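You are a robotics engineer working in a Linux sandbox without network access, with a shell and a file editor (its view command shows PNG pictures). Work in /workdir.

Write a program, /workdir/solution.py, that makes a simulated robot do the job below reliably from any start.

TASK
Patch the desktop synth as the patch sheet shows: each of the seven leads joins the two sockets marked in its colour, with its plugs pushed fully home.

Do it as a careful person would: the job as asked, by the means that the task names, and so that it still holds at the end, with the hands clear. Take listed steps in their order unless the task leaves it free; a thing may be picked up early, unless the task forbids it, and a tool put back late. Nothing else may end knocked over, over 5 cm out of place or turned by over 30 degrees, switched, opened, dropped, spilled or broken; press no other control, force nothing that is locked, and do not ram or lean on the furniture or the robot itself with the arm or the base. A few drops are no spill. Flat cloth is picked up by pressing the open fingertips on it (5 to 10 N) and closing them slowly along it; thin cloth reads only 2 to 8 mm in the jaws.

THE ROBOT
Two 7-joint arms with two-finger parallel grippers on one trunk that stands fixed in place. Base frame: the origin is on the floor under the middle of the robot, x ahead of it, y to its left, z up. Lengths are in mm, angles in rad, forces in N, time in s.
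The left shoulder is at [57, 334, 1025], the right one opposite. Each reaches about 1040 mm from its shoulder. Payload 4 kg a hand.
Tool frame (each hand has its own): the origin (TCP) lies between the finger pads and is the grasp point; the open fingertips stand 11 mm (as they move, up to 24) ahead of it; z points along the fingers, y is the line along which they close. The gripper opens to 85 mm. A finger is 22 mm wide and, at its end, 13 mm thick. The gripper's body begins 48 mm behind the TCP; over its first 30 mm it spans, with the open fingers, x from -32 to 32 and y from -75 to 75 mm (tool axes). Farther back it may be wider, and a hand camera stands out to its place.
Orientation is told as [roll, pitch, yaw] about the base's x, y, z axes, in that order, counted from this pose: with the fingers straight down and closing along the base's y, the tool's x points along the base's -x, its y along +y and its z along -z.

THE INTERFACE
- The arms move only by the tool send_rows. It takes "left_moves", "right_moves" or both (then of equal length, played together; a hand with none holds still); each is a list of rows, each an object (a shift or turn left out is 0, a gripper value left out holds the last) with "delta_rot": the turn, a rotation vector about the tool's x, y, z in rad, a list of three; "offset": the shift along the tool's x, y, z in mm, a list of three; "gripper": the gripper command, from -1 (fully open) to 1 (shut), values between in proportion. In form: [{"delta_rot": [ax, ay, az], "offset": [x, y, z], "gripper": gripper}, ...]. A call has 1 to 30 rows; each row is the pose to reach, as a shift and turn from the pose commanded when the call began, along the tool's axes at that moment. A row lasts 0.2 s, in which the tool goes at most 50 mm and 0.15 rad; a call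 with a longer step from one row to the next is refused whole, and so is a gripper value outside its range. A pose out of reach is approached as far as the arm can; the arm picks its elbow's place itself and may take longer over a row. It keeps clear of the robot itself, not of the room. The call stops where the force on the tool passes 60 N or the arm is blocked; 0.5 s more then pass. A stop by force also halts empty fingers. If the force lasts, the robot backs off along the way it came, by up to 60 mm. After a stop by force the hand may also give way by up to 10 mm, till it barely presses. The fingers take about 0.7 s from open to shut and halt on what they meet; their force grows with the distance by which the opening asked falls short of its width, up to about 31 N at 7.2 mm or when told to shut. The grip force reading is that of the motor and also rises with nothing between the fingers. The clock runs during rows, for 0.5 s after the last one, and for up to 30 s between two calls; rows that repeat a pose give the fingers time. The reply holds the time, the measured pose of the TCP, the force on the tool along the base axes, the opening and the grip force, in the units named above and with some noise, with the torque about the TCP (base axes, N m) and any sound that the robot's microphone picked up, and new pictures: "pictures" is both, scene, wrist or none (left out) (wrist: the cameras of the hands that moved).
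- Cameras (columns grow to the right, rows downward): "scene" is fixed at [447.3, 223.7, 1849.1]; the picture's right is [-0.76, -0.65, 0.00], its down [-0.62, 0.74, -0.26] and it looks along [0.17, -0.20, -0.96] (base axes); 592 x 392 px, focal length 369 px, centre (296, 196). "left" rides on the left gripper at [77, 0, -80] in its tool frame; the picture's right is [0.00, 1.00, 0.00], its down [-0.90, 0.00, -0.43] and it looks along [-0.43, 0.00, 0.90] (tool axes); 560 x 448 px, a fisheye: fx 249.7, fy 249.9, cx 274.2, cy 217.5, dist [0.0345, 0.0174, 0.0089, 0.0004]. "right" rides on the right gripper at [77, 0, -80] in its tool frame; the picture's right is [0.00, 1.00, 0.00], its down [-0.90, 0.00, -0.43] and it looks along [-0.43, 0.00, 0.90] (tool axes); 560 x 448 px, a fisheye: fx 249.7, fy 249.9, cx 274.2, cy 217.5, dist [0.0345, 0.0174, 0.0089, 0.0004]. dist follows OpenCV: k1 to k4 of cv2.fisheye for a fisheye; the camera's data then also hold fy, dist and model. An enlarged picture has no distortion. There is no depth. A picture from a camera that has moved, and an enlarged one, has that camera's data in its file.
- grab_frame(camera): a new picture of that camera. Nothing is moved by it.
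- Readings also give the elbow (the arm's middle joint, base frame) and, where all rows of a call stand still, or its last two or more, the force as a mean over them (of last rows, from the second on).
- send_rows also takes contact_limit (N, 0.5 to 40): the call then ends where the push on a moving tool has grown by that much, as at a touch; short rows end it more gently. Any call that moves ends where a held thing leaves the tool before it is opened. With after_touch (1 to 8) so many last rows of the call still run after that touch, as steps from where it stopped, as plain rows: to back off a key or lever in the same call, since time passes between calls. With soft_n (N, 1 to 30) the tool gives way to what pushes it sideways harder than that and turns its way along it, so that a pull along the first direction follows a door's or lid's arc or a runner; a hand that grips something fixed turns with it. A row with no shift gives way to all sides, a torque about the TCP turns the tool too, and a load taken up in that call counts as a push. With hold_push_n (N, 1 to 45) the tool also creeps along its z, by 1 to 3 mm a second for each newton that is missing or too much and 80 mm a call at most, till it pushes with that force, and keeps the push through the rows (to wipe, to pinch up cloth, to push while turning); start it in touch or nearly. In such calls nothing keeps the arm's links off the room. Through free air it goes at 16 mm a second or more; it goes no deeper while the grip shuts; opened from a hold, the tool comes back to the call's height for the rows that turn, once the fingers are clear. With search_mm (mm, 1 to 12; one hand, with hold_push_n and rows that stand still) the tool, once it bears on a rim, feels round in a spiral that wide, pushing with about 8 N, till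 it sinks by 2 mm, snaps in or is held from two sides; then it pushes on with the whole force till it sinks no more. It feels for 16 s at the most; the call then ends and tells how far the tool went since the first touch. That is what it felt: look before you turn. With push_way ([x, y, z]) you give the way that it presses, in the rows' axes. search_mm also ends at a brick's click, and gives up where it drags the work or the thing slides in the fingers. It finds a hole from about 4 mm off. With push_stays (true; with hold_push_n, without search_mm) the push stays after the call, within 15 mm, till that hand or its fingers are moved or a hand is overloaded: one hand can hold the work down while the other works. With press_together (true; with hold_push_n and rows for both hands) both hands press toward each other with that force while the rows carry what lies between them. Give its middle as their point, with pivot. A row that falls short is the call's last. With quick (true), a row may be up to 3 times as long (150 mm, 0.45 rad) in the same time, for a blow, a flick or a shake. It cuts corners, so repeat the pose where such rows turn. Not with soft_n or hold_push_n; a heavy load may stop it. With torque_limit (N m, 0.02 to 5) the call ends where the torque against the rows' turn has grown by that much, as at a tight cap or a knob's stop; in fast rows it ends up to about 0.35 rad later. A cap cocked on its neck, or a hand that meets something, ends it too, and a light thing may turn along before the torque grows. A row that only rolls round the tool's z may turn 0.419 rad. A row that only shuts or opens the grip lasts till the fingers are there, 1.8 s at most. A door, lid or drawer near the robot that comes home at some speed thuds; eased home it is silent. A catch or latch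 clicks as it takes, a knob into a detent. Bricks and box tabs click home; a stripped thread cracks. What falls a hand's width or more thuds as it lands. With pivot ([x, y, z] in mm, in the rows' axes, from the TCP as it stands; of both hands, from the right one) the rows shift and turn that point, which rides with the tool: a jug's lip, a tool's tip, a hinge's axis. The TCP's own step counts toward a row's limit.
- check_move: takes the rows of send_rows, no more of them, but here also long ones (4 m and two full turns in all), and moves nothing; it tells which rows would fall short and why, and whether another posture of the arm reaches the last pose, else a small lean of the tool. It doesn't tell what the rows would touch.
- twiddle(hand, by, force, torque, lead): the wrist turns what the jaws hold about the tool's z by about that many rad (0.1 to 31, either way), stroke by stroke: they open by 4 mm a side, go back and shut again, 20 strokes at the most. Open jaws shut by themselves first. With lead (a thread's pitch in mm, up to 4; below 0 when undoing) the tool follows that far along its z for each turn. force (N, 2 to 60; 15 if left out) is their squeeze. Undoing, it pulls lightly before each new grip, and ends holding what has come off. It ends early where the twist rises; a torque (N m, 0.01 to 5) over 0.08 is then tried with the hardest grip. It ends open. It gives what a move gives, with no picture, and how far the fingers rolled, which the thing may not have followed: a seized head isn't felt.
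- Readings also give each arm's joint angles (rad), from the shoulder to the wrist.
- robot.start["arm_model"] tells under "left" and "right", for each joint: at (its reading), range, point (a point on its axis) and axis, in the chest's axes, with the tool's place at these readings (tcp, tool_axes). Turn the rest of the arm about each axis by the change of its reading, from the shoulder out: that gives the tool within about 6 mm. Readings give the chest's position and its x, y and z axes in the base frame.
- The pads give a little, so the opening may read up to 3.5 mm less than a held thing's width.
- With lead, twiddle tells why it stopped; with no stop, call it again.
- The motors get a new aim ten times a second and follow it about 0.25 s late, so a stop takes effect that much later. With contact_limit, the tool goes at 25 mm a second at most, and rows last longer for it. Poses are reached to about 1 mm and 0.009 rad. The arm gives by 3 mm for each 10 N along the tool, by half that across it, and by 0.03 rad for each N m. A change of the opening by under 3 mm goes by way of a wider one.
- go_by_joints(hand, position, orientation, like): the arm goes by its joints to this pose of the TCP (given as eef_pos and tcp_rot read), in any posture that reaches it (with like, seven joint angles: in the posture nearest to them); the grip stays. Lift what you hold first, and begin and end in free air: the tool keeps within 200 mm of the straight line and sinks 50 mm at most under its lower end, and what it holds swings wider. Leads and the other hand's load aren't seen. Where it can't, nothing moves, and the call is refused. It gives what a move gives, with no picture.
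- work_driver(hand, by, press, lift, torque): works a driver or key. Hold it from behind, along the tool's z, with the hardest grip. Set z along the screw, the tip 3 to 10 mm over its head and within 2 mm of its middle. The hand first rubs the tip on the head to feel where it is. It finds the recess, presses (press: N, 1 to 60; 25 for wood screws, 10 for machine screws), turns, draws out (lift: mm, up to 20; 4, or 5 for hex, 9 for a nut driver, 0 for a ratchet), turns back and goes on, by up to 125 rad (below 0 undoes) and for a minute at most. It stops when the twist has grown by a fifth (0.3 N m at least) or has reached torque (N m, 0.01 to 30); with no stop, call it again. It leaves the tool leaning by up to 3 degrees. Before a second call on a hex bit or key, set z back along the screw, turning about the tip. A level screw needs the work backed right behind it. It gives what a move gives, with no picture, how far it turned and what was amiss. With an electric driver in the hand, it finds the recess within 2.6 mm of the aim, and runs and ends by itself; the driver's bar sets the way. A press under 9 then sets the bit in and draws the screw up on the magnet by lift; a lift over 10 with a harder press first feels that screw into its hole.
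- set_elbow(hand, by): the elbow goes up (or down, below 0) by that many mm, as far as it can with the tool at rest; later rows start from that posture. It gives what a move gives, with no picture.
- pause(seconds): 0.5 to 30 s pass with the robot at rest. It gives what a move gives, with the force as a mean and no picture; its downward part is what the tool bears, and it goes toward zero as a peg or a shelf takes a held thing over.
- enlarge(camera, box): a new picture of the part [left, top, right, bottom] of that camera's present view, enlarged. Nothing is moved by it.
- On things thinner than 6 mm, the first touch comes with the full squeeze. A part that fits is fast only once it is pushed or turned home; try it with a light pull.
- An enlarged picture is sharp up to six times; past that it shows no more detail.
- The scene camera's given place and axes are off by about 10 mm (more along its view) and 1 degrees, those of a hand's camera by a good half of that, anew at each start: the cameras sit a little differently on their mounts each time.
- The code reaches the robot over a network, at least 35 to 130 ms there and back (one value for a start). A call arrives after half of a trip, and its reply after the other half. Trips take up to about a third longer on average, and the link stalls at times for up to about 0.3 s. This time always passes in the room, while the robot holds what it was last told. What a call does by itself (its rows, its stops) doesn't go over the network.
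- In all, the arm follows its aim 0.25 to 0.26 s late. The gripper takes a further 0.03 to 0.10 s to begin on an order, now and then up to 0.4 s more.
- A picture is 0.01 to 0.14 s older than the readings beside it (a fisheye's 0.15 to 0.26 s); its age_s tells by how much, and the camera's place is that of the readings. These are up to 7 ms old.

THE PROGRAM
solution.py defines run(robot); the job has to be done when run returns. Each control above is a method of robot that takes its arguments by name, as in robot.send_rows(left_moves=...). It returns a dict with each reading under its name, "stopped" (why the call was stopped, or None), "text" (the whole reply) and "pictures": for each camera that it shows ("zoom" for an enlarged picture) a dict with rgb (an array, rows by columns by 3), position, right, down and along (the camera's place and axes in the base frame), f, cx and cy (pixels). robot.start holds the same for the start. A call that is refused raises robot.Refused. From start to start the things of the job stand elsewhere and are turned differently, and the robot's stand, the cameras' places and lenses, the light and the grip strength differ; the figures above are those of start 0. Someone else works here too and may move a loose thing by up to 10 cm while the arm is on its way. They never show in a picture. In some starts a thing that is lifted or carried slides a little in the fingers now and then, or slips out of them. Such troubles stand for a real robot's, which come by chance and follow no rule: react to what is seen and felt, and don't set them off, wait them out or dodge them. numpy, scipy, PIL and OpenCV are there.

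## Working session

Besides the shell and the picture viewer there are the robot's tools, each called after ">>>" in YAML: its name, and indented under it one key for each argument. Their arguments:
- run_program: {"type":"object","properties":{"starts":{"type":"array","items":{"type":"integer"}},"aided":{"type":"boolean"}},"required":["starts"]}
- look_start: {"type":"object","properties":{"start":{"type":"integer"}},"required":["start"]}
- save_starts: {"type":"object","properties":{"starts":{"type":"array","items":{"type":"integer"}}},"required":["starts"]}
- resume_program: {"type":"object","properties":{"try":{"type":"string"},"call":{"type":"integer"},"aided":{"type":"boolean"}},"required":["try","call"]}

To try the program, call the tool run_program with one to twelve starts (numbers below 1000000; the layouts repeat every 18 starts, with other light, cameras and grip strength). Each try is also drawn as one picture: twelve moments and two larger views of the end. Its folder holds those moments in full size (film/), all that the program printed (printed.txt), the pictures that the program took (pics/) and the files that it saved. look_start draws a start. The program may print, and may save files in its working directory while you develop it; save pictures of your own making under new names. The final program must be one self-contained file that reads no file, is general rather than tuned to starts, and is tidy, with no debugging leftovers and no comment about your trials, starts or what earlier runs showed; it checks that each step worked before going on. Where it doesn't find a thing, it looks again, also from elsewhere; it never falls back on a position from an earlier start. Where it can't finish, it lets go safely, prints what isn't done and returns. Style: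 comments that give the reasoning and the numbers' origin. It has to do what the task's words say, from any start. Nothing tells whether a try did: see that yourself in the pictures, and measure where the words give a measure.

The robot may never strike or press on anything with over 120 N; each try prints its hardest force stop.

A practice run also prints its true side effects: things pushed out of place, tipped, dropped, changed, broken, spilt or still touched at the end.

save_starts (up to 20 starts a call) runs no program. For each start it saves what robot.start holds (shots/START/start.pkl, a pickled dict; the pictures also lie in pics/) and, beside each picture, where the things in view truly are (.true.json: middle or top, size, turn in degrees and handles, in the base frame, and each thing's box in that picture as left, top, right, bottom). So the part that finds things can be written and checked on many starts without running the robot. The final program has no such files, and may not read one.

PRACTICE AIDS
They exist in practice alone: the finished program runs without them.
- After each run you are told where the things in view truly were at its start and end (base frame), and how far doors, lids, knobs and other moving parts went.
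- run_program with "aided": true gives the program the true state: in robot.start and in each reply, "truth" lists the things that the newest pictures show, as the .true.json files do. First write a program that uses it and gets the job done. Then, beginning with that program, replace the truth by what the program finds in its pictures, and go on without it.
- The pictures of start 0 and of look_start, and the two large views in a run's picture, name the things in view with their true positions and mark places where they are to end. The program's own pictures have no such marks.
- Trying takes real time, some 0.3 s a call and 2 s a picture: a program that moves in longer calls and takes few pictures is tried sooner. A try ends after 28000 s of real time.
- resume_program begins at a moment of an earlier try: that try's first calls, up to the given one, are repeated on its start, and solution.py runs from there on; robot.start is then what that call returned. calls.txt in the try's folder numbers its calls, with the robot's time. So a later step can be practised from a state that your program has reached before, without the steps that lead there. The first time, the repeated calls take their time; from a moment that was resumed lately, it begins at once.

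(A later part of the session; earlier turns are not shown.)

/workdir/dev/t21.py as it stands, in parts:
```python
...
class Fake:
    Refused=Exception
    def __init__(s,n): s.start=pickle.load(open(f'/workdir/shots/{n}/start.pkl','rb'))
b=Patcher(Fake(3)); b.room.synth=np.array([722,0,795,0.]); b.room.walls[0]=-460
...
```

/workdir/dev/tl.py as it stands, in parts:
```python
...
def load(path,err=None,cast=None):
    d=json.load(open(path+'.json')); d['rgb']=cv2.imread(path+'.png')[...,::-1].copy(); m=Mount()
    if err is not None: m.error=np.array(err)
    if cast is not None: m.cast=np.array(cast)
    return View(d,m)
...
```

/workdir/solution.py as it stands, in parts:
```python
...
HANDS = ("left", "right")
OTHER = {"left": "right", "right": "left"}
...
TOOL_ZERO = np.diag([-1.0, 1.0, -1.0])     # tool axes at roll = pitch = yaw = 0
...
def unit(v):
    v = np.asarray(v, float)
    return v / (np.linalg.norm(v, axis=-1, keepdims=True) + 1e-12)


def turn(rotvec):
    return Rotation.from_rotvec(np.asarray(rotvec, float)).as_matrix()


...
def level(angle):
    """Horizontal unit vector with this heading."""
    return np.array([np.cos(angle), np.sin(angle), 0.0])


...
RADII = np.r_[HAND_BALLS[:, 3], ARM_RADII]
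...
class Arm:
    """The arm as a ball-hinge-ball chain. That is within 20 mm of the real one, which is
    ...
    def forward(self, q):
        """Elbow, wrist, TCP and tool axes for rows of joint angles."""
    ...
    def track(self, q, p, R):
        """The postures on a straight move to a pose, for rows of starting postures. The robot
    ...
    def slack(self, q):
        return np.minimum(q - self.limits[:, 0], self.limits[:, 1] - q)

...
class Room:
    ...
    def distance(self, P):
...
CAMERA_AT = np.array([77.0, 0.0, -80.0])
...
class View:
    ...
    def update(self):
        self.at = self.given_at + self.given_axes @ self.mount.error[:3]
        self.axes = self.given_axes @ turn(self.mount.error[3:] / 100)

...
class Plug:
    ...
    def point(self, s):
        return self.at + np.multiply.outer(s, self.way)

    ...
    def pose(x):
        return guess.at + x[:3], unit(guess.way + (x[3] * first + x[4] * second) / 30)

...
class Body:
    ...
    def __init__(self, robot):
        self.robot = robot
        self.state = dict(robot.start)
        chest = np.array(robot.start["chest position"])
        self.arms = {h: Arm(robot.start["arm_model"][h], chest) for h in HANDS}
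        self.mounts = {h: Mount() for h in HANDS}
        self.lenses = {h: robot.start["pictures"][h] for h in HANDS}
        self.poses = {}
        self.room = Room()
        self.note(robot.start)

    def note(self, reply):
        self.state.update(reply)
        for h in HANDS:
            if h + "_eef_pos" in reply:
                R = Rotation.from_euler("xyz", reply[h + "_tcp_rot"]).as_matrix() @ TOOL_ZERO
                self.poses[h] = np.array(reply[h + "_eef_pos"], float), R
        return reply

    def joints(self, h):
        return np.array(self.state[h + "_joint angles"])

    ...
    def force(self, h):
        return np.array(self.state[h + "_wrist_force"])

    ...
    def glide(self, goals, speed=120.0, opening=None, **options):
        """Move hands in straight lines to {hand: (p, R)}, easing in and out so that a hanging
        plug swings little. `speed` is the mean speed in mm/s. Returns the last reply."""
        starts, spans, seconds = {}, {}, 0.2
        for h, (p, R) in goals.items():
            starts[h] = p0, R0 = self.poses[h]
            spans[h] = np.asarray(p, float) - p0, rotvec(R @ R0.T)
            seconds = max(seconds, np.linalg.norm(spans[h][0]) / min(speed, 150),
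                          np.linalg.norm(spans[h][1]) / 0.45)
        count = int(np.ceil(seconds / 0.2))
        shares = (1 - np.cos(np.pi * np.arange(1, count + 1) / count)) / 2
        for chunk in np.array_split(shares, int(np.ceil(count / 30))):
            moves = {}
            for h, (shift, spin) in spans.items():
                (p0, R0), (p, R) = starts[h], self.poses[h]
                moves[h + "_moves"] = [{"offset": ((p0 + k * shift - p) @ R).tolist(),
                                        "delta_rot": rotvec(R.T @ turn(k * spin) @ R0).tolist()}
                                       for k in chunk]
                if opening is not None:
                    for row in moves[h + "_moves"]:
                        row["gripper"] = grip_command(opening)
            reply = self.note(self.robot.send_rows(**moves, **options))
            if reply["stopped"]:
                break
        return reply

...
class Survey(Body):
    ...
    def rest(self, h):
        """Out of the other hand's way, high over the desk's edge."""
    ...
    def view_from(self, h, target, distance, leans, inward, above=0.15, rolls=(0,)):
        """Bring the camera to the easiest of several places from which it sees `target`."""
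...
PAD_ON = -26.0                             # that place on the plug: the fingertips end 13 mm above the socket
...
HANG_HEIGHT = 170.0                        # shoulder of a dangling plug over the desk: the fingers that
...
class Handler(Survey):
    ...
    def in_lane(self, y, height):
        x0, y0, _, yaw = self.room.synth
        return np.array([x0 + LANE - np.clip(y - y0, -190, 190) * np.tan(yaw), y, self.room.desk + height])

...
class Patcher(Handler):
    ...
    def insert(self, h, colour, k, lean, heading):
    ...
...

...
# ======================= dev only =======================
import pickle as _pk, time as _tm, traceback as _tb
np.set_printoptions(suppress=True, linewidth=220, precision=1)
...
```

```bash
    def pitch(self, h):
        """Degrees between the fingers and the held plug; 90 or -90 as picked from the desk."""
        return np.degrees(np.arctan2(*self.held[h].way[[0, 2]]))

    def well_held(self, h):
        """At a usable angle, with 10 mm of barrel between the pads and the fingertips behind the collar."""
        if h not in self.held or not self.held[h].score:
            return False
        plug = self.held[h]
        gripped = np.all(abs(plug.point(np.arange(BARREL, COLLAR))) < PAD_CORNER + [0, 5, 0], 1).sum()
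        return 24 < self.pitch(h) < 54 and gripped >= 10 and (PAD_CORNER - plug.at) @ plug.way < COLLAR

    def plug_in_hand(self, h):
        p, R = self.poses[h]
        return self.held[h].moved(R, p)

    def holding(self, h, at, heading, tilt=0.0):
        """The pose that puts the held plug's shoulder at `at`, upright or with its tail tilted ahead."""
        R = tool_axes(self.pitch(h) - tilt, heading)
        return at - R @ self.held[h].at, R

    def in_lane(self, y, height):
        x0, y0, _, yaw = self.room.synth
        return np.array([x0 + LANE - np.clip(y - y0, -190, 190) * np.tan(yaw), y, self.room.desk + height])

    def back_off(self, h, distance):
        p, R = self.poses[h]
        self.shift(h, p - distance * R[:, 2], speed=70)

    # ---- picking a lead up

    def crowding(self, view, plug):
        """How much of other leads, or of its own cable, lies where the fingers would close."""
        s, t = np.meshgrid(np.arange(-33, -6, 1.5), np.r_[-32:-9:1.5, 10:33:1.5])
        places = plug.point(s) + t[..., None] * np.cross(UP, plug.way) - 4 * UP
        taken = view.sample(sum(colour_map(view, colour) for colour in COLOURS), places)
        return float(np.mean(taken * np.where(abs(t) < 20, 1.5, 0.6)))

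    def pick_pose(self, plug, roll):
        tail = np.degrees(np.arctan2(-plug.way[1], -plug.way[0]))
        return np.r_[plug.point(MIDDLE)[:2], self.room.desk + PICK_HEIGHT], tool_axes(0, tail, roll)

    def best_grasp(self, view, plugs):
        options = []
        for plug, h, roll in itertools.product(plugs, HANDS, (0, 180)):
            p, R = self.pick_pose(plug, roll)
            cost, q = self.posture(h, p + 120 * UP, R, other=(), stay=0.01)
            if cost < UNFIT:
                low = self.arms[h].track(q[None], p, R)[-1]
                parts = (cost, self.burden(h, low, (), hand_gap=-12)[0], 25 * self.crowding(view, plug),
                         3 * (1 - plug.score), roll / 400, max(0, -SIDE[h] * (p[1] - self.room.synth[1])) / 150,
                         3 * sum(np.linalg.norm(p - place) < 15 for place in self.tried))
                log('   grasp', P3(p), h, roll, P3(parts, 2))
                options.append((sum(parts), len(options), h, plug, roll, q))
        if not options or min(options)[0] >= UNFIT:
            raise Trouble("no plug of the lead can be grasped where it lies")
        return min(options)[2:]

    def see_lying(self, colour):
        """A fresh look at a lead on the desk; if it is not where it was last seen, the desk is searched."""
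        y0 = self.room.synth[1]
        spots = [("right", 600, y0 - 100), ("left", 600, y0 + 130), ("left", 670, y0 + 380),
                 ("right", 670, max(y0 - 350, self.room.walls[0] + 190)), ("left", 700, y0 + 620)]
        last = self.lying[colour][0].at[1] if self.lying.get(colour) else y0
        spots.sort(key=lambda spot: abs(spot[2] - last))
        for spot in [None] + spots:
            if spot:
                self.lying[colour] = []
                self.scan(*spot, [colour])
            if self.lying.get(colour):
                middle = np.mean([plug.point(-30) for plug in self.lying[colour]], axis=0)
                h = "left" if middle[1] > y0 - 20 else "right"
                self.rest(OTHER[h])
                self.open_wide(h)
                if self.view_from(h, middle, 300, (5, 15), (20, 35, 50), above=0.25):
                    view = self.look(h, corners(middle, 115, 115, 0))
                    self.lying[colour] = self.plugs_on_desk(view, colour)
                    if self.lying[colour]:
                        return view
        raise Trouble(f"the {colour} lead was not found")

    def pick(self, colour):
        """Take one plug from the desk, from straight above, and lift it."""
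        view = self.see_lying(colour)
        h, chosen, roll, q = self.best_grasp(view, self.lying[colour])
        p, R = self.pick_pose(chosen, roll)
        self.tried.append(p)
        self.rest(OTHER[h])
        self.grip(h, 36)                   # narrow enough to pass the plug that lies 44 mm beside it
        self.jump(h, p + 120 * UP, R, q)
        view = self.look(h, corners(chosen.point(-25), 65, 65, 0))
        near = [plug for plug in self.plugs_on_desk(view, colour) if abs(plug.way @ chosen.way) > 0.9
                and np.linalg.norm(plug.point(MIDDLE) - chosen.point(MIDDLE)) < 20]
        if not near:
            raise Trouble(f"the {colour} plug is no longer where it was")
        plug = near[0]
        p, R = self.pick_pose(plug.pointed(plug.way * np.sign(plug.way @ chosen.way)), roll)
        self.place(h, p + 22 * UP, R)
        self.shift(h, p, R, contact_limit=8)
        try:
            if self.poses[h][0][2] > p[2] + 5:
                raise Trouble(f"the {h} fingers met something beside the {colour} plug")
            self.close_on(h, plug)
        except Trouble:
            self.grip(h, 36)
            self.thread({h: (p + 120 * UP, R)})
            raise
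        self.thread({h: (p + 120 * UP, R)})

    # ---- from hand to hand

    def lean_pose(self, h, p, lean, heading):
        """A pose with the held plug's tail toward the heading, whichever way round it was picked."""
        return p, tool_axes(lean, heading, 180 * (self.pitch(h) < 0))

    # The cable leaves the held plug's tail and droops. How far out and how far down
    # the free plug then hangs was measured in pictures.

    def lift_pose(self, h, y):
        """A pose, with the wrist clear of the wall, in which the lead hangs just free of the desk at y."""
        heading = -SIDE[h] * 75
        return self.lean_pose(h, self.in_lane(y, 350) - 78 * level(np.radians(heading)), 10, heading)

    def hang_pose(self, h):
        """The pose from which the free plug dangles over the lane, in front of the robot's middle."""
        heading = -SIDE[h] * 75
        spot = self.in_lane(0, HANG_HEIGHT) - 89 * level(np.radians(heading))
        if abs(self.pitch(h)) > 65:
            return self.lean_pose(h, spot + 250 * UP, 30, heading)
        return self.holding(h, spot + 195 * UP, heading, tilt=25)

    def over_synth(self, h):
        x, y, _ = self.room.to_synth(self.plug_in_hand(h).at)
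        return x > SYNTH_BOX[0] - 10 and abs(y) < SYNTH_BOX[2] + 10

    def swing_to(self, h, p, R):
        """Straight, if the elbow allows it: that keeps a hanging lead the calmest."""
        if self.swivel_for(h, p, R) < 12:
            self.travel({h: (p, R)}, speed=100)
        else:
            self.jump(h, p, R)

    def bring_to_lane(self, h):
        """Raise the lead till it hangs free before it is carried along the desk."""
        here, R = self.poses[h]
        stop = np.clip(here[1] - SIDE[h] * 40, self.room.walls[0] + 240, 520)
        if self.over_synth(h):
            self.thread({h: (np.r_[here[:2] - 70 * R[:2, 2], self.room.desk + 340], R)})
            self.thread({h: self.hang_pose(h)})
            return
        if abs(stop) > 60 and here[2] < self.room.desk + 180:
            self.swing_to(h, *self.lift_pose(h, stop))
        self.swing_to(h, *self.hang_pose(h))

    def see_hanging(self, h, colour, guess, margin, plane=None):
        """The dangling plug and the line of sight to it. One picture hardly tells the lean toward the
        camera, so the `plane` in which a picture from the side showed the plug is used too."""
        view = self.look(h, guess.box(margin))
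        origin = guess.point(MIDDLE)
        normal = unit((origin - view.at) * [1, 1, 0])
        ways = [turn(angle * normal) @ -UP for angle in np.radians([-24, -12, 0, 12, 24])]
        found = find_plugs(view, colour, origin, normal, ways, depths=np.linspace(-1, 1, 7) * 1.3 * margin,
                           allowed=lambda places: np.linalg.norm(places - origin, axis=1) < 2.2 * margin + 20)[:3]
        if plane is not None:              # where the colour is drowned by the background, the edges still show
            found.append(Plug(guess.at, guess.way, 0.55))
        fits = []
        for plug in found:
            fit = fit_plug(view, plug, lambda at, way: way[:2] / 0.1)
            if plane is not None:
                way = np.cross(plane, across(view.at, fit.at, fit.way)[0])
                fit = fit_plug(view, fit.pointed(way * -np.sign(way[2])),
                               lambda at, way: np.r_[way[:2] / 0.1, way @ plane / 0.008])
            fits.append(fit)
        log('  hanging', h, [(P3(f.point(PAD_ON)), P3(f.way), round(float(p.score), 2), round(float(f.score), 2)) for p, f in zip(found, fits)], truth(self, colour))
        scores = [plug.score + fit.score for plug, fit in zip(found, fits)]
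        if not found or max(scores) < 1.15:
            return None, None
        fit = fits[np.argmax(scores)]
        return fit, unit(fit.point(PAD_ON) - view.at)

    def watch_hanging(self, h, colour, lean, attempt):
        """Watch from above and from the outer side, with the wood behind the plug, till it hangs still."""
        guess = Plug(self.in_lane(0, HANG_HEIGHT), -UP)
        heading = self.heading(h, guess.at, 22)
        back, aside, above, margin = ((50, 125, 180, 55), (85, 115, 195, 75), (70, 105, 120, 90))[attempt % 3]
        self.jump(h, guess.point(PAD_ON) + turn(np.radians(heading) * UP) @ [-back, SIDE[h] * aside, above],
                  tool_axes(lean, heading))
        last = None
        for pause in (1.0, 0.7, 1.2, 1.7, 2.2, 2.7):
            self.wait(pause)
            plug, sight = self.see_hanging(h, colour, last or guess, 30 if last else margin)
            if not plug and not last:
                return None, None
            if plug and last:
                plane = unit(np.cross(sight, plug.way))
                if abs((plug.point([TIP, RELIEF]) - last.point([TIP, RELIEF])) @ plane).max() < 1.5:
                    return plug, plane
            last = plug
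        raise Trouble(f"the dangling {colour} plug does not keep still")

    def take(self, h, colour, lean, plug, plane):
        """Grasp the dangling plug with leaning fingers, the camera below them."""
        heading = self.heading(h, self.in_lane(0, 0), 22)
        ahead = level(np.radians(heading))
        self.travel({h: (plug.point(PAD_ON) - 55 * ahead + 135 * UP, tool_axes(lean, heading))}, opening=56)
        seen, sight = self.see_hanging(h, colour, plug, 25, plane)
        # This picture and the one from the side give the distance better than the plug's size in it does.
        farther = (plug.point(PAD_ON) - seen.point(PAD_ON)) @ plane / (sight @ plane) if seen else np.inf
        log('  stereo', round(farther, 1))
        if abs(farther) > 12:
            raise Trouble(f"two pictures of the dangling {colour} plug disagree")
        plug = seen.moved(np.eye(3), 0.85 * farther * sight)
        for more in (0, 5, 10):
            # The cable keeps some of its bend. Where that bows toward the hand, the pin points ahead,
            # and the hand has to lean farther or its body would push the cable away.
            bow = np.degrees(np.arcsin(np.clip(plug.way @ ahead, -0.2, 0.2)))
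            R = tool_axes(min(lean + more + max(0.4 * bow, 0), 50) + bow, heading)
            self.travel({h: (plug.point(PAD_ON) - R @ PAD_AT, R)}, speed=70)
            seen, sight = self.see_hanging(h, colour, plug, 20, plane)
            moved = seen.point(PAD_ON) - plug.point(PAD_ON) if seen else np.zeros(3)
            log('  moved', P3(moved @ turn(np.radians(heading) * UP)), 'bow', round(bow))
            if np.linalg.norm(moved) < 5:
                if seen:
                    plug = seen.moved(np.eye(3), -0.5 * (moved @ sight) * sight)
                return self.close_on(h, plug)
            self.back_off(h, 40)
            self.wait(2.0)
        raise Trouble(f"the dangling {colour} plug moves away from the {h} hand")

    def take_dangling(self, colour, leans, attempt):
        (holder,) = self.held
        h = OTHER[holder]
        if np.linalg.norm(self.poses[holder][0] - self.hang_pose(holder)[0]) > 30:
            self.rest(h)
            self.bring_to_lane(holder)
        self.open_wide(h)
        for k in range(3):
            plug, plane = self.watch_hanging(h, colour, leans[h], attempt + k)
            if plug:
                break
        else:
            self.check_holds(colour)
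            self.put_down(colour)
            raise Trouble(f"no {colour} plug was seen dangling")
        try:
            self.take(h, colour, leans[h], plug, plane)
        except Trouble:
            self.grip(h, 56)
            self.back_off(h, 70)
            raise

    def carry(self, y):
        """Both hands, each with a plug, side by side over the lane."""
        goals = {h: self.holding(h, self.in_lane(y + SIDE[h] * 62, PANEL_HEIGHT + CARRY_HEIGHT + 30),
                                 self.heading(h, self.in_lane(y, 0), 22)) for h in HANDS}
        (self.thread if any(map(self.over_synth, HANDS)) else self.travel)(goals)

    def release_to_dangle(self, h):
        """Bring the plug to where it will hang from the other hand, so that it swings little, and open."""
        if any(map(self.over_synth, HANDS)):
            self.carry(np.mean([self.poses[k][0][1] for k in HANDS]))
        heading = self.heading(h, self.in_lane(0, 0), 25)
        p, R = self.lean_pose(h, self.in_lane(0, HANG_HEIGHT + 45) - 15 * level(np.radians(heading)), 35, heading)
        self.travel({h: (p - 18 * R[:, 2], R), OTHER[h]: self.hang_pose(OTHER[h])}, speed=90)
        self.let_go(h, 85)
        self.back_off(h, 60)

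    def put_down(self, colour):
        """Lay the lead that is in the hands beside the synth, or in front of it if one plug is in."""
        if len(self.held) == 2:
            self.release_to_dangle(max(HANDS, key=lambda h: abs(self.pitch(h))))
        for h in list(self.held):
            self.rest(OTHER[h])
            if colour in self.seated.values():
                low = self.in_lane(self.poses[h][0][1], PICK_HEIGHT)
                self.thread({h: (np.r_[low[:2], self.poses[h][0][2]], self.poses[h][1])})
            else:
                self.bring_to_lane(h)
                p, R = self.lift_pose(h, max(self.room.synth[1] + SIDE[h] * 290, self.room.walls[0] + 240))
                self.swing_to(h, p, R)
                low = np.array([p[0] + 90, p[1], self.room.desk + PICK_HEIGHT + 3])
                self.travel({h: (low + 70 * UP, R)}, speed=80)
            self.shift(h, low, contact_limit=4)
            self.lying[colour] = [Plug(low, UP)]
            self.let_go(h, 40)
            self.leave(h)


EOF
cat > p8_job.py <<'EOF'
# --------------------------------------------------------------------------- plugging in

ENTRY_DEPTH = 13.0                         # the pin slides freely for 19 mm, then meets the contact spring
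PUSHES = (26.0, 36.0)                      # N; the spring gives at about 15 N
HOME = 2.5                                 # mm over the socket up to which a picture counts a plug as home
# Places (ahead, aside) at which the pin is tried. The funnel takes a pin that is 3 mm off,
# and what is least sure is the pin's distance from the camera.
TOUCHES = ((0, 0), (3, 0), (-3, 0), (6, 0), (-6, 0), (0, 3), (0, -3), (9, 0), (-9, 0))


class Patcher(Handler):
    """Plugs the leads in, one plug after the other, and puts right what went wrong on the way."""

    def __init__(self, robot):
        super().__init__(robot)
        self.synth_in_doubt = False        # whether to look for the synth before the next step
        self.synth_checked = False         # whether that was done since a pin last touched it

    # ---- planning

    def sockets_of(self, colour):
        """Each hand serves the socket on its side."""
        return dict(zip(HANDS, sorted(self.patch[colour], key=lambda k: -self.sockets()[k][1])))

    def lead_order(self):
        """The sheet leaves the order free. Leads are taken before other loops droop over them,
        and the hands pass over as few plugs as may be."""
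        places, costs = self.sockets(), {}
        for early, late in itertools.permutations(COLOURS, 2):
            lying = [plug.at for plug in self.lying.get(late, [])]
            gap = min([np.linalg.norm(at - places[j]) for at in lying for j in self.patch[early]], default=np.inf)
            costs[early, late] = (5.0 * any(abs(self.room.to_synth(at)[1]) < SYNTH_BOX[2] for at in lying)
                                  + 3 * np.clip((220 - gap) / 80, 0, 1))
            for (h, k), j in itertools.product(self.sockets_of(late).items(), self.patch[early]):
                back, aside, _ = (places[k] - places[j]) @ turn(-SIDE[h] * 0.7 * UP)
                costs[early, late] += (10 < back < 130) * np.exp(-(aside / 28) ** 2)
        return min(itertools.permutations(COLOURS),
                   key=lambda order: sum(costs[pair] for pair in itertools.combinations(order, 2)))

    def plan_socket(self, h, k):
        """(lean, heading) for a socket. Steep fingers clear the plugs in front best, but with less than
        38 degrees the gripper's body touches the plug's cable; far sockets need more lean."""
        socket, options = self.sockets()[k], []
        for lean, inward in itertools.product((38, 41, 44, 47, 50), (15, 22, 30, 40)):
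            heading = self.heading(h, socket, inward)
            R = tool_axes(lean, heading)
            p = socket - PAD_ON * UP - R @ PAD_AT
            cost = max(self.posture(h, p + [8, -SIDE[h] * 5, z], R, other=(), stay=0)[0] for z in (0, CARRY_HEIGHT))
            options.append((cost + 0.04 * (lean - 38) + 0.01 * abs(-SIDE[h] * heading - 40), lean, heading))
        if min(options)[0] >= UNFIT:
            raise Trouble(f"the {h} hand cannot reach the socket at {socket.round()}")
        return min(options)[1:]

    # ---- looking

    def check_synth(self):
        empty = [h for h in HANDS if h not in self.held]
        if empty:
            h = min(empty, key=lambda h: -SIDE[h] * self.room.synth[1])
            for k in empty:
                self.rest(k)
        else:
            h = HANDS[int(self.room.synth[1] > self.poses["left"][0][1] - 60)]
            self.carry(np.clip(self.room.synth[1], -100, 100))
        self.follow_synth(h)
        self.synth_in_doubt, self.synth_checked = False, True

    def measure_in_hand(self, h, colour, view):
        """The plug may have slid between the pads. Along its axis that shows clearly; toward the camera
        only a large slide does, and its pitch is left as it was seen from two sides."""
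        p, R = view.tool_pose()
        old = self.held[h]
        frame = np.array([old.way, np.cross([0, 1, 0], old.way), [0, 1, 0]])
        slides = np.array(list(itertools.product(np.arange(-14, 14.1), np.arange(-9, 9.1, 1.5), [0])))
        scores = pattern_scores(view, colour, (old.point(MIDDLE) + slides @ frame) @ R.T + p,
                                np.tile(R @ old.way, (len(slides), 1)))
        slid = old.moved(np.eye(3), slides[np.argmax(scores - np.sum((slides / [40, 20, 1]) ** 2, 1))] @ frame)
        fits = []
        for start, spread in ((old, 0.15), (slid, 1.5)):
            def prior(at, way):
                return np.r_[frame @ ((at - p) @ R - start.at * [1, 0, 1]) / [3, spread, 1], (way @ R - old.way) / 0.005]
            fit = fit_plug(view, start.moved(R, p), prior, lambda points: behind_fingers(view.at, (p, R), points))
            fits.append(fit.moved(R.T, -R.T @ p))
        log('  in hand', h, P3(old.at), round(self.pitch(h)), '->', [(P3(frame @ (k.at - old.at)), round(float(k.score), 2)) for k in fits], truth(self, colour))
        fit = fits[int(fits[1].score > fits[0].score + 0.2 and np.linalg.norm(fits[1].at - old.at) > 3)]
        if fit.score > 0.5:
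            self.held[h] = Plug(fit.at, old.way, old.score)

    def socket_offset(self, view, socket):
        """Where this picture has the nearby rings, against the survey; None if neither they nor
        the plugs around them are where they should be."""
        sockets = self.sockets()
        near = [k for k in range(16) if np.linalg.norm(sockets[k] - socket) < 95]
        free = [k for k in near if k not in self.seated]
        offsets = [view.on_level(uv, socket[2]) - sockets[free[i]] for i, uv in ring_pixels(view, sockets[free]).items()]
        plugs = [pattern_scores(view, self.seated[k], sockets[[k]] - MIDDLE * UP, -UP[None])[0]
                 for k in near if k in self.seated]
        log('  rings', [P3(o[:2]) for o in offsets], P3(plugs + [0], 2))
        if offsets:
            return np.median(offsets, axis=0)
        return np.zeros(3) if max(plugs, default=0) > 0.7 else None

    def standing_height(self, view, colour, socket, expected=0.0):
        """How far a plug's shoulder stands over this socket; None if no plug is seen upright there."""
        tries = np.array(list(itertools.product((-1, 0, 1), (-1, 0, 1), np.arange(-4, 28, 0.5))))
        scores = pattern_scores(view, colour, socket + tries - MIDDLE * UP, np.tile(-UP, (len(tries), 1)))
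        fits = [fit_plug(view, Plug(socket + start, -UP),
                         lambda at, way: np.r_[(at - socket)[:2] / 0.4, way[:2] / 0.005],
                         lambda points: points[..., 2] < socket[2] + 1)
                for start in (expected * UP, tries[scores > scores.max() - 0.02].mean(0))]
        log('  standing', colour, round(float(scores.max()), 2), P3(tries[scores > scores.max() - 0.02].mean(0)), [(P3(f.at - socket), round(float(f.score), 2)) for f in fits], truth(self, colour))
        fit = fits[int(fits[1].score > fits[0].score + 0.08)]
        return fit.at[2] - socket[2] if fit.score > 0.5 and scores.max() > 0.25 else None

    # ---- one plug

    def depth(self, h, socket):
        return socket[2] - self.plug_in_hand(h).point(TIP)[2]

    def sink(self, h, distance, step, limit):
        """Straight down in short rows, till the force stops it."""
        down = self.poses[h][1].T @ -UP
        rows = [{"offset": (k * down).tolist()} for k in np.linspace(0, distance, int(abs(distance) / step) + 2)[1:]]
        return self.note(self.robot.send_rows(**{h + "_moves": rows}, contact_limit=limit))

    def enter(self, h, aim, heading):
        """Find the hole by light touches."""
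        p, R = self.holding(h, aim + (TIP + 5) * UP, heading)
        if self.shift(h, p, R, contact_limit=8)["stopped"]:
            p[2] = self.poses[h][0][2] + 5
        for ahead, aside in TOUCHES:
            spot = p + turn(np.radians(heading) * UP) @ [ahead, aside, 0]
            if not self.has_barrel(h) or self.depth(h, aim) < -20:
                break
            if np.linalg.norm((self.poses[h][0] - spot)[:2]) > 0.8:
                self.place(h, spot, R)
            self.sink(h, ENTRY_DEPTH - self.depth(h, aim), 2.5, 7)
            log('  entered', ahead, aside, P3(self.plug_in_hand(h).at - aim), P3(self.force(h)))
            if self.depth(h, aim) > 7 and self.has_barrel(h):
                return True
            self.shift(h, spot, speed=40)
        return False

    def grasp_standing(self, h, plug, lean, heading):
        R = tool_axes(lean, heading)
        self.place(h, plug.point(PAD_ON) - R @ PAD_AT, R)
        self.close_on(h, plug)

    def press_home(self, h, colour, socket, lean, heading):
        """Push till the plug snaps in, and let go. A plug that is held askew jams;
        then the fingers take it anew as it stands in the socket."""
        snapped = False
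        for attempt in range(3):
            for push in PUSHES:
                # The arm yields 0.7 mm for each newton, so the rows go far enough to build the force up.
                reply = self.sink(h, TIP - self.depth(h, socket) + 0.7 * push + 14, 3.0, push)
                snapped |= "snap" in reply.get("heard", "")
                log('  pushed', h, colour, P3(self.plug_in_hand(h).at - socket), P3(self.force(h)), 'snap', snapped, 'pitch', round(self.pitch(h)), 'heading', round(heading))
                if self.depth(h, socket) < ENTRY_DEPTH:
                    return False
                if snapped or self.depth(h, socket) > TIP + 3:
                    break
            felt = max(TIP - self.depth(h, socket), 0)
            self.let_go(h, 28)
            if snapped and felt < HOME:
                return True
            seen = self.standing_height(self.look(h, Plug(socket, -UP).box(14)), colour, socket, felt)
            if snapped and seen is None or seen is not None and seen < HOME and (snapped or attempt):
                return True
            self.grasp_standing(h, Plug(socket + max(felt if seen is None else seen, 0) * UP, -UP), lean, heading)
        return False

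    def lift_out(self, h, socket, heading):
        """Straight up: the spring lets go at 15 N, and the synth's weight holds it down."""
        if self.depth(h, socket) > -3:
            self.sink(h, -self.depth(h, socket) - 25, 3.0, 40)
        if self.depth(h, socket) > -3:
            raise Trouble("the plug does not come out of its socket")
        self.thread({h: self.holding(h, socket + CARRY_HEIGHT * UP, heading)})

    def insert(self, h, colour, k, lean, heading):
        socket = self.sockets()[k]
        view = self.look(h, np.vstack([self.plug_in_hand(h).box(12), corners(socket, 40, 70, 0)]))
        offset = self.socket_offset(view, socket)
        if (offset is None or np.linalg.norm(offset) > 3) and not self.synth_checked:
            self.synth_in_doubt = True
            raise Trouble("the sockets are not seen where they were")
        aim = socket if offset is None else socket + offset
        self.measure_in_hand(h, colour, view)
        if not self.well_held(h):
            raise Trouble(f"the {colour} plug has slid in the {h} jaws")
        self.synth_checked = False
        if not (self.enter(h, aim, heading) and self.press_home(h, colour, aim, lean, heading)):
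            self.synth_in_doubt, self.held[h].score = True, 0.0
            self.lift_out(h, socket, heading)
            raise Trouble(f"the {colour} plug did not go into its socket")
        self.seated[k] = colour
        self.leave(h)

    def reach_standing(self, h, colour, k, lean, heading):
        """Grasp a plug that stands in a socket."""
        socket, R = self.sockets()[k], tool_axes(lean, heading)
        p = socket - PAD_ON * UP - R @ PAD_AT
        if self.among_cables(h):
            self.leave(h)
        self.grip(h, 28)
        self.jump(h, p - 150 * R[:, 2] + 20 * UP, R)
        self.thread({h: (p - 45 * R[:, 2], R)})
        height = self.standing_height(self.look(h, Plug(socket, -UP).box(16)), colour, socket) or 0.0
        try:
            if self.shift(h, p + height * UP, R, contact_limit=8)["stopped"]:
                raise Trouble(f"the {h} fingers met something beside the {colour} plug")
            self.grasp_standing(h, Plug(socket + height * UP, -UP), lean, heading)
        except Trouble:
            if self.opening(h) < 1.0:      # the socket is empty
                del self.seated[k]
            self.grip(h, 28)
            self.leave(h)
            raise

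    # ---- one lead

    def beside(self, h, socket, heading):
        """Where a hand waits with its plug while the other one works at `socket`: the hands need
        115 mm between them, and the cable reaches that far."""
        return self.holding(h, socket + [-15, SIDE[h] * 118, CARRY_HEIGHT], heading)

    def plug_in(self, colour, hands, sockets, plans):
        """Plug the next plug in; with two to go, the hand that waits is the one nearer the robot's middle."""
        spots = {h: self.sockets()[k] for h, k in sockets.items()}
        h = hands[0] if len(hands) == 1 else HANDS[int(spots["left"][1] + spots["right"][1] > 0)]
        goals = {h: self.holding(h, spots[h] + CARRY_HEIGHT * UP, plans[h][1])}
        if len(hands) == 1:
            self.rest(OTHER[h])
        else:
            goals[OTHER[h]] = self.beside(OTHER[h], spots[h], plans[OTHER[h]][1])
            if not all(map(self.over_synth, HANDS)):
                self.carry(0.8 * np.mean([p[1] for p, _ in goals.values()]))
        self.thread(goals)
        self.insert(h, colour, sockets[h], *plans[h])

    def unplug(self, h, colour, sockets, plans):
        """The lead's other plug was lost or is badly held; this one is drawn to get at it again."""
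        other, socket = OTHER[h], self.sockets()[sockets[h]]
        if other in self.held:
            self.thread({other: self.beside(other, socket, plans[other][1])})
        else:
            self.rest(other)
        self.reach_standing(h, colour, sockets[h], *plans[h])
        del self.seated[sockets[h]]
        self.lift_out(h, socket, plans[h][1])

    def next_step(self, colour, to_go, attempt):
        """Take whatever step the lead's present state calls for."""
        if self.synth_in_doubt:
            self.check_synth()
        sockets = self.sockets_of(colour)
        plans = {h: self.plan_socket(h, k) for h, k in sockets.items()}
        unready = [h for h in to_go if not self.well_held(h)]
        if not unready:
            self.plug_in(colour, to_go, sockets, plans)
        elif len(to_go) == 1:
            self.unplug(OTHER[to_go[0]], colour, sockets, plans)
        elif not self.held:
            self.pick(colour)
        elif len(self.held) == 1:
            self.take_dangling(colour, {h: plans[h][0] for h in HANDS}, attempt)
        else:
            self.release_to_dangle(max(unready, key=lambda h: abs(self.pitch(h))))

    def patch_lead(self, colour):
        """Go on till both plugs are home, or leave the lead for a later round."""
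        log('LEAD', colour, self.sockets_of(colour), 't', self.state['time'])
        self.tried, self.synth_in_doubt, troubles = [], True, 0
        for _ in range(50):
            self.check_holds(colour)
            to_go = [h for h, k in self.sockets_of(colour).items() if k not in self.seated]
            if not to_go or troubles > 8:
                break
            try:
                self.next_step(colour, to_go, troubles)
                if not self.held:  # log
                    pass  # log
            except Trouble as trouble:
                troubles += 1
                log('TROUBLE', colour, trouble, 't', self.state['time'])
                self.wait(0.8)             # jaws that have lost their plug take that long to shut
        self.put_down(colour)

    # ---- the whole patch

    def inspect(self):
        """Look at the plugs from up to four sides. One that is gone from its socket is struck off;
        those that stand proud are returned."""
        doubts, proud, gone = set(self.seated), set(), set()
        self.check_synth()
        for h, aside, inward in (("left", 70, (0, 15)), ("right", -70, (0, 15)),
                                 ("left", -50, (35, 25)), ("right", 50, (35, 25))):
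            if not doubts:
                break
            self.rest(OTHER[h])
            self.open_wide(h)
            if self.view_from(h, self.room.synth[:3] + [0, aside, 20], 290, (20, 28), inward):
                view = self.look(h, corners(self.room.synth[:3] + 25 * UP, 40, 165, 25))
                for k in sorted(doubts):
                    height = self.standing_height(view, self.seated[k], self.sockets()[k])
                    if height is not None:
                        (doubts.discard if height < HOME else proud.add)(k)
                    elif ring_pixels(view, self.sockets()[[k]]):
                        gone.add(k)
        log('INSPECT doubts', doubts, 'proud', proud, 'gone', gone)
        for k in doubts & gone - proud:
            del self.seated[k]
        return sorted(doubts & proud)

    def press_again(self, k):
        colour = self.seated[k]
        (h,) = [h for h, socket in self.sockets_of(colour).items() if socket == k]
        plan = self.plan_socket(h, k)
        self.rest(OTHER[h])
        self.reach_standing(h, colour, k, *plan)
        self.press_home(h, colour, self.sockets()[k], *plan)
        self.let_go(h, 28)
        self.leave(h)

    def open_leads(self):
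        return [colour for colour in COLOURS if list(self.seated.values()).count(colour) < 2]

    def patch_all(self):
        """Returns the sockets in which a plug was last seen standing proud."""
        order = self.lead_order()
        log('ORDER', order)
        for _ in range(3):
            for colour in order:
                if colour in self.open_leads():
                    self.patch_lead(colour)
            proud = self.inspect()
            if not proud and not self.open_leads():
                break
            for k in proud:
                try:
                    self.press_again(k)
                except Trouble as trouble:
                    log('TROUBLE', k, trouble, 't', self.state['time'])
        return proud


EOF
cat > e8.py <<'EOF'
class Abort(Exception): pass
_log0 = log; _cnt = [0]
def log(*a):
    _log0(*a)
    if a and a[0] == 'TROUBLE':
        _cnt[0] += 1
        if _cnt[0] >= MAXT: raise Abort('too many troubles')
MAXT = 7
def run(robot):
    b = Patcher(Spy(robot)); t0 = _tm.time()
    try:
        b.survey()
        log('synth', b.room.synth.round(3).tolist(), round(b.misfit, 2), 'wall', b.room.walls[0], b.patch)
        log('mounts', [(m.error.round(2).tolist(), m.cast.round(3).tolist()) for m in b.mounts.values()])
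        log('lying', {c: len(p) for c, p in b.lying.items()})
        log('END', b.patch_all(), b.open_leads())
        for h in HANDS: b.rest(h)
    except Exception: log(_tb.format_exc())
    log('REAL', round(_tm.time() - t0), 'sim', b.state['time'])
    b.robot.enlarge(camera='scene', box=[150, 60, 450, 300])
    _pk.dump(b.robot.calls, open('calls.pkl', 'wb'))
    print('open', b.open_leads(), 'troubles', _cnt[0], 'sim', b.state['time'])
EOF
sed -i '/if not self.held:  # log/d; /pass  # log/d' p8_job.py; ./b.sh p7_hand.py p8_job.py dbg.py e8.py; python t20.py
```

```text
0 [412.0, 203.0, 1106.0] [-0.58, 0.46, -1.44, 1.48, 0.45, 1.6, 2.31] [1.13, 0.43, 1.58, 1.78, -0.78, 1.28, -1.85] -65 -41
1 [525.0, 140.0, 1009.0] [0.08, 0.55, -0.52, 1.32, 0.27, 1.35, 2.54] [1.14, 0.43, 1.6, 1.78, -0.77, 1.28, -1.84] -10 -67
2 [493.0, 228.0, 1058.0] [-0.23, 0.41, -0.7, 1.4, 0.26, 1.42, 2.68] [1.14, 0.43, 1.59, 1.78, -0.78, 1.28, -1.84] -41 -36
3 [420.0, 187.0, 1098.0] [-0.02, 0.21, -0.5, 1.48, 0.1, 1.47, 2.66] [1.14, 0.43, 1.59, 1.78, -0.77, 1.28, -1.84] -14 -40
4 [515.0, 174.0, 1043.0] [-0.07, 0.5, -0.67, 1.31, 0.31, 1.43, 2.56] [1.14, 0.43, 1.59, 1.78, -0.77, 1.28, -1.84] -33 -53
5 [489.0, 237.0, 1050.0] [-0.5, 0.59, -1.24, 1.44, 0.55, 1.5, 2.42] [1.13, 0.43, 1.58, 1.78, -0.78, 1.28, -1.85] -72 -39
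6 [479.0, 257.0, 1076.0] [-0.47, 0.43, -1.0, 1.42, 0.36, 1.49, 2.63] [1.13, 0.43, 1.58, 1.78, -0.78, 1.28, -1.84] -54 -18
7 [445.0, 313.0, 1051.0] [-0.86, 0.58, -1.49, 1.6, 0.58, 1.5, 2.48] [1.12, 0.43, 1.58, 1.77, -0.78, 1.28, -1.85] -84 -30
8 [476.0, 262.0, 1021.0] [-0.13, 0.32, -0.39, 1.58, 0.13, 1.26, 2.86] [1.14, 0.43, 1.59, 1.78, -0.77, 1.28, -1.84] -7 -51
9 [446.0, 110.0, 1101.0] [0.22, 0.35, -0.44, 1.29, 0.15, 1.53, 2.5] [1.15, 0.42, 1.6, 1.79, -0.77, 1.28, -1.84] -13 -66
10 [421.0, 184.0, 1071.0] [0.02, 0.22, -0.45, 1.55, 0.1, 1.39, 2.66] [1.14, 0.43, 1.6, 1.78, -0.77, 1.28, -1.84] -23 -39
11 [540.0, 319.0, 1005.0] [0.65, 0.6, 1.09, 1.45, -0.53, 1.4, -2.69] [1.15, 0.42, 1.61, 1.79, -0.77, 1.28, -1.84] 30 -25
12 [478.0, 258.0, 1046.0] [2.45, -0.81, 1.46, 1.55, 0.81, 1.67, 2.2] [1.14, 0.42, 1.62, 1.8, -0.77, 1.28, -1.84] 25 -58
13 [454.0, 70.0, 1086.0] [0.37, 0.41, -0.34, 1.24, 0.14, 1.52, 2.45] [1.15, 0.42, 1.6, 1.79, -0.77, 1.28, -1.84] -14 -58
14 [490.0, 235.0, 1009.0] [-0.51, 0.67, -1.28, 1.53, 0.64, 1.43, 2.34] [1.13, 0.43, 1.58, 1.78, -0.78, 1.28, -1.85] -58 -53
15 [478.0, 258.0, 1018.0] [-0.15, 0.34, -0.44, 1.57, 0.15, 1.26, 2.83] [1.14, 0.43, 1.59, 1.78, -0.77, 1.28, -1.84] -8 -19
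16 [496.0, 222.0, 1061.0] [-0.38, 0.53, -1.06, 1.38, 0.46, 1.49, 2.5] [1.13, 0.43, 1.58, 1.78, -0.78, 1.28, -1.84] -65 -38
17 [514.0, 177.0, 1010.0] [-0.18, 0.57, -0.85, 1.4, 0.43, 1.37, 2.46] [1.14, 0.43, 1.59, 1.78, -0.78, 1.28, -1.84] -31 -71
```

```bash
cd /workdir; ls shots/3 shots/3/pics; python - <<'EOF'
import json,glob
for n in (0,3,8,12):
    seen={}
    for f in glob.glob(f'/workdir/shots/{n}/pics/*.true.json'):
        d=json.load(open(f))
        for t in (d if isinstance(d,list) else d.get('things',[])):
            seen[(t['name'],tuple(t['centre']))]=t
    print(n,[(k[0].replace(' synth',''),[int(v) for v in k[1]],t.get('turn')) for k,t in seen.items() if 'lead' not in k[0]])
EOF
grep -h "^synth" runs/0*/log.txt | cut -c1-80 | sort | uniq; grep -h "scan" runs/011_start8/log.txt | cut -c1-150 | head -20
```

```text
shots/3:
pics
start.pkl

shots/3/pics:
000_left.json
000_left.png
000_left.true.json
000_right.json
000_right.png
000_right.true.json
000_scene.json
000_scene.png
000_scene.true.json
0 [('red plug', [699, 175, 748], None), ('red plug', [703, 236, 747], None), ('yellow plug', [551, -46, 747], None), ('yellow plug', [594, -39, 747], None), ('white plug', [733, -385, 747], None), ('white plug', [734, -341, 747], None), ('green plug', [596, -353, 747], None), ('green plug', [595, -309, 747], None), ('blue plug', [657, 391, 747], None), ('blue plug', [636, 430, 747], None)]
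3 [('red plug', [632, 248, 747], None), ('red plug', [625, 291, 747], None), ('yellow plug', [548, 84, 747], None), ('yellow plug', [592, 89, 747], None), ('white plug', [628, -363, 747], None), ('white plug', [623, -322, 749], None), ('green plug', [571, -237, 747], None), ('green plug', [572, -193, 747], None), ('blue plug', [658, 373, 747], None), ('blue plug', [677, 412, 747], None)]
8 [('red plug', [652, 260, 747], None), ('red plug', [650, 304, 747], None), ('yellow plug', [556, 76, 747], None), ('yellow plug', [599, 68, 747], None), ('white plug', [598, -395, 747], None), ('white plug', [589, -358, 747], None), ('green plug', [566, -303, 747], None), ('green plug', [584, -263, 747], None), ('blue plug', [689, 395, 747], None), ('blue plug', [677, 438, 747], None)]
12 [('red plug', [692, 309, 747], None), ('red plug', [689, 353, 747], None), ('yellow plug', [555, 55, 747], None), ('yellow plug', [599, 49, 747], None), ('white plug', [676, -346, 747], None), ('white plug', [683, -302, 747], None), ('green plug', [573, -267, 747], None), ('green plug', [566, -224, 747], None), ('blue plug', [601, 417, 747], None), ('blue plug', [614, 459, 747], None)]
synth [690.742, -41.255, 795.394, 0.002] 0.19 wall -440.0 {'red': [0, 9], 'yello
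synth [691.972, -40.905, 795.019, -0.001] 0.28 wall -567.9047337761453 {'red': [
synth [696.985, 58.944, 794.036, -0.001] 0.53 wall -468.05553078427727 {'red': [
synth [699.678, 2.233, 794.678, -0.091] 0.27 wall -516.7670080434257 {'red': [0,
synth [699.76, 2.848, 795.179, -0.091] 0.41 wall -520.151724548595 {'red': [0, 9
synth [700.062, 2.666, 793.499, -0.097] 0.48 wall -516.3338966977911 {'red': [0,
synth [708.532, -54.499, 795.851, 0.057] 0.41 wall -565.4987742802349 {'red': [0
synth [709.319, -54.438, 794.705, 0.05] 0.49 wall -440.0 {'red': [0, 9], 'yellow
synth [709.765, -54.657, 794.568, 0.051] 0.48 wall -569.6570638537878 {'red': [0
synth [714.3091044669458, -57.81005138553984, 796.2565095208145, 0.0364801554379
synth [714.928, -57.519, 794.741, 0.034] 0.23297004431916168 [([-0.791, -4.187, 
synth [715.822, 53.137, 794.098, 0.064] 0.9 wall -469.8634376568899 {'red': [0, 
synth [718. -68. 795.   0.]
  scan red [([644.6, 260.5, 747.0], [-0.999, -0.048], 0.99)]
  scan yellow [([557.5, 82.2, 747.0], [0.197, 0.98], 0.79)]
  scan white [([588.6, -397.2, 747.0], [-0.973, -0.232], 1.0), ([581.7, -359.0, 747.0], [-0.978, -0.209], 1.0)]
  scan green [([558.3, -299.7, 747.0], [-0.917, 0.398], 1.0), ([575.6, -259.2, 747.0], [-0.917, 0.398], 1.0)]
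  scan orange [([669.8, -436.0, 747.0], [-0.98, 0.197], 0.99)]
  scan purple [([597.9, 224.2, 747.0], [-0.993, -0.114], 0.99), ([600.3, 179.4, 747.0], [-0.993, -0.12], 0.9)]
  scan white [([587.6, -396.4, 747.0], [-0.978, -0.209], 1.0), ([577.5, -359.6, 747.0], [-0.978, -0.209], 1.0)]
  scan green [([559.0, -300.7, 747.0], [-0.917, 0.398], 1.0), ([576.8, -260.2, 747.0], [-0.917, 0.398], 1.0)]
  scan orange [([663.5, -481.0, 747.0], [-0.985, 0.174], 0.97), ([671.1, -438.8, 747.0], [-0.989, 0.15], 0.97)]
  scan red [([642.5, 303.1, 747.0], [-0.999, -0.036], 1.0), ([645.2, 258.6, 747.0], [-0.998, -0.06], 1.0)]
  scan yellow [([557.9, 82.9, 747.0], [0.185, 0.983], 0.99), ([601.3, 74.6, 747.0], [0.197, 0.98], 0.95)]
  scan white [([585.6, -357.9, 747.0], [-0.978, -0.209], 0.87)]
  scan green [([557.0, -298.0, 747.0], [-0.917, 0.398], 1.0), ([574.7, -256.5, 747.0], [-0.892, 0.452], 0.98)]
  scan purple [([598.1, 223.1, 747.0], [-0.995, -0.096], 1.0), ([602.9, 179.5, 747.0], [-0.995, -0.096], 1.0)]
  scan red [([643.1, 259.7, 747.0], [-0.999, -0.055], 1.0), ([640.8, 303.4, 747.0], [-0.999, -0.055], 1.0)]
  scan yellow [([599.8, 77.9, 747.0], [0.197, 0.98], 0.97)]
  scan blue [([681.6, 392.8, 747.0], [-0.964, -0.267], 1.0), ([670.3, 435.9, 747.0], [-0.968, -0.25], 1.0)]
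  scan purple [([601.1, 180.9, 747.0], [-0.995, -0.096], 1.0), ([596.5, 224.1, 747.0], [-0.995, -0.096], 1.0)]
```

```bash
cd /workdir/dev; cat > k1.py <<'EOF'
# kinematics-only stand-in: checks code paths and postures
import sys,pickle,json,glob,os; sys.path.insert(0,'/workdir'); os.chdir('/tmp')
import solution as S
from solution import *
LOGS=[]
S.log=lambda *a: LOGS.append(' '.join(map(str,a)))
class Fake:
    class Refused(Exception): pass
    def __init__(s,n):
        s.start=pickle.load(open(f'/workdir/shots/{n}/start.pkl','rb')); s.truth=[]
        chest=np.array(s.start['chest position']); s.arms={h:Arm(s.start['arm_model'][h],chest) for h in HANDS}
        s.q={h:np.array(s.start[h+'_joint angles']) for h in HANDS}; s.w={h:85. for h in HANDS}; s.t=0; s.worst=[]
        s.pose={h:(np.array(s.start[h+'_eef_pos']),Rotation.from_euler('xyz',s.start[h+'_tcp_rot']).as_matrix()@TOOL_ZERO) for h in HANDS}
    def reply(s,**k):
        r=dict(time=round(s.t,1),stopped=None,**k)
        for h in HANDS:
            r.update({h+'_eef_pos':s.pose[h][0],h+'_tcp_rot':Rotation.from_matrix(s.pose[h][1]@TOOL_ZERO).as_euler('xyz'),h+'_joint angles':s.q[h],h+'_width':s.w[h],h+'_wrist_force':[0,0,0]})
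        return r
    def pause(s,seconds): s.t+=seconds; return s.reply()
    def go_by_joints(s,hand,position,orientation,like):
        s.t+=1.5+abs(np.array(like)-s.q[hand]).max(); s.q[hand]=np.array(like); s.pose[hand]=(np.array(position),Rotation.from_euler('xyz',orientation).as_matrix()@TOOL_ZERO); return s.reply()
    def send_rows(s,contact_limit=None,**k):
        paths={}; dt=0
        for h in HANDS:
            if h+'_moves' not in k: continue
            row=k[h+'_moves'][-1]; p,R=s.pose[h]; off=R@np.array(row.get('offset',[0,0,0.]))
            p2,R2=p+off,R@turn(row.get('delta_rot',[0,0,0]))
            if contact_limit and contact_limit>20 and off[2]<0: p2=p+off*(1-(0.7*contact_limit+14)/-off[2])
            dt=max(dt,.2*len(k[h+'_moves']),np.linalg.norm(off)/25*bool(contact_limit))
            if 'gripper' in row: s.w[h]=max(14.,(1-row['gripper'])*42.5)
            paths[h]=s.arms[h].track(s.q[h][None],p2,R2)[:,0]; s.pose[h]=(p2,R2)
        s.t+=dt+.8
        for i in np.linspace(0,1,8):
            q=dict(s.q); q.update({h:P[int(i*(len(P)-1))] for h,P in paths.items()})
            for h in paths:
                balls=s.arms[h].balls(q[h])[0]; room=(s.b.room.distance(balls)-RADII); o=s.arms[OTHER[h]].balls(q[OTHER[h]])[0]
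                apart=(np.linalg.norm(balls[:,None]-o,axis=-1)-RADII[:,None]-RADII).min()
                fr=[f.name for f in __import__('traceback').extract_stack()[:-1] if f.name not in('glide','travel','shift','thread','swing_to','place')][-1]
                s.worst.append((fr,h,round(room[4:].min()),round(apart),round(float(s.arms[h].slack(q[h]).min()),2),round(float(q[h][3]),2)))
        for h,P in paths.items():
            err=np.linalg.norm(s.arms[h].forward(P[-1])[2][0]-s.pose[h][0])
            if err>8: LOGS.append(f'SHORT {fr} {h} {err:.0f} {s.pose[h][0].round()}')
            s.q[h]=P[-1]
        return s.reply(heard='snap')
class K(Patcher):
    def look(s,h,points): return None
    def frame(s,h): return None
    def find_wall(s,v): s.room.walls[0]=s.room.synth[1]-525
    def plugs_on_desk(s,view,colour): return s.true[colour]
    def crowding(s,v,p): return 0
    def follow_synth(s,h): pass
    def measure_in_hand(s,*a): pass
    def socket_offset(s,*a): return np.zeros(3)
    def standing_height(s,*a): return 0.0
    def see_hanging(s,h,colour,guess,margin,plane=None):
        if margin>40: s.dangle=Plug(s.in_lane(0,HANG_HEIGHT)+s.rng.normal(0,[12,12,4]),np.r_[s.rng.normal(0,.07,2),-1])
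        p,R=s.poses[h]; return s.dangle,unit(s.dangle.point(PAD_ON)-(p+R@CAMERA_AT))
def play(n):
    del LOGS[:]
    r=Fake(n); b=r.b=K(r); b.rng=np.random.default_rng(n); seen={}
    for f in glob.glob(f'/workdir/shots/{n}/pics/*.true.json'):
        d=json.load(open(f))
        for t in (d if isinstance(d,list) else d.get('things',[])):
            if 'plug' in t['name']: seen.setdefault(t['name'].split()[0],set()).add(tuple(t['centre']))
    y0=np.mean([c[1] for c in seen['yellow']])-113; x0=np.mean([c[0] for c in seen['yellow']])+128
    seen.setdefault('purple',{(600,y0+222,747),(598,y0+266,747)}); seen.setdefault('orange',{(690,y0-400,747),(680,y0-440,747)})
    seen.setdefault('blue',{(690,y0+440,747),(680,y0+480,747)})
    b.true={c:[Plug(p,[0,1,0] if c=='yellow' else level(np.pi+b.rng.uniform(-.4,.4))) for p in ps] for c,ps in seen.items()}
    try:
        z=795; b.rest('left'); assert b.view_from('right',[705,-60,z],400,(15,25),(15,25),above=.3)
        b.room.synth=np.array([np.clip(x0,690,724),y0,795,0.]); b.rest('right'); b.find_wall(0)
        b.patch={'red':[0,9],'yellow':[1,11],'white':[2,12],'green':[3,10],'blue':[5,14],'orange':[6,15],'purple':[7,13]}; b.lying=dict(b.true)
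        b.patch_all()
    except Trouble as t: LOGS.append('FATAL '+str(t))
    W=r.worst
    print(n,b.room.synth[:2].round() if b.room.synth is not None else None,'t',round(r.t),b.open_leads(),[l[:90] for l in LOGS if l.startswith(('TROUBLE','FATAL','SHORT','ORDER'))][:5])
    if W: print('    ',*[min(W,key=lambda w:w[i]) for i in (2,3,4,5)])
for n in map(int,sys.argv[1:]): play(n)
EOF
time python k1.py 0 8 12
```

```text
0 [ 700. -156.] t 803 [] ["ORDER ('yellow', 'green', 'white', 'orange', 'blue', 'purple', 'red')"]
     ('pick', 'right', 5, 517, 0.61, 0.65) ('release_to_dangle', 'left', 223, 51, 1.03, 1.48) ('pick', 'left', 114, 372, 0.24, 0.68) ('grip', 'right', 41, 517, 0.4, 0.46)
8 [706. -41.] t 766 [] ["ORDER ('yellow', 'green', 'orange', 'blue', 'purple', 'white', 'red')"]
     ('grip', 'right', 33, 462, 0.51, 0.71) ('release_to_dangle', 'left', 223, 46, 0.97, 1.47) ('pick', 'right', 59, 434, 0.23, 0.77) ('grip', 'right', 33, 462, 0.51, 0.71)
12 [705. -61.] t 790 [] ["ORDER ('yellow', 'green', 'white', 'orange', 'blue', 'purple', 'red')"]
     ('sink', 'left', 33, 103, 0.96, 1.09) ('release_to_dangle', 'left', 225, 43, 0.74, 1.18) ('pick', 'right', 141, 241, 0.33, 1.41) ('grip', 'right', 34, 461, 0.5, 0.69)
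real	1m3.401s
user	1m0.362s
sys	0m0.926s
```

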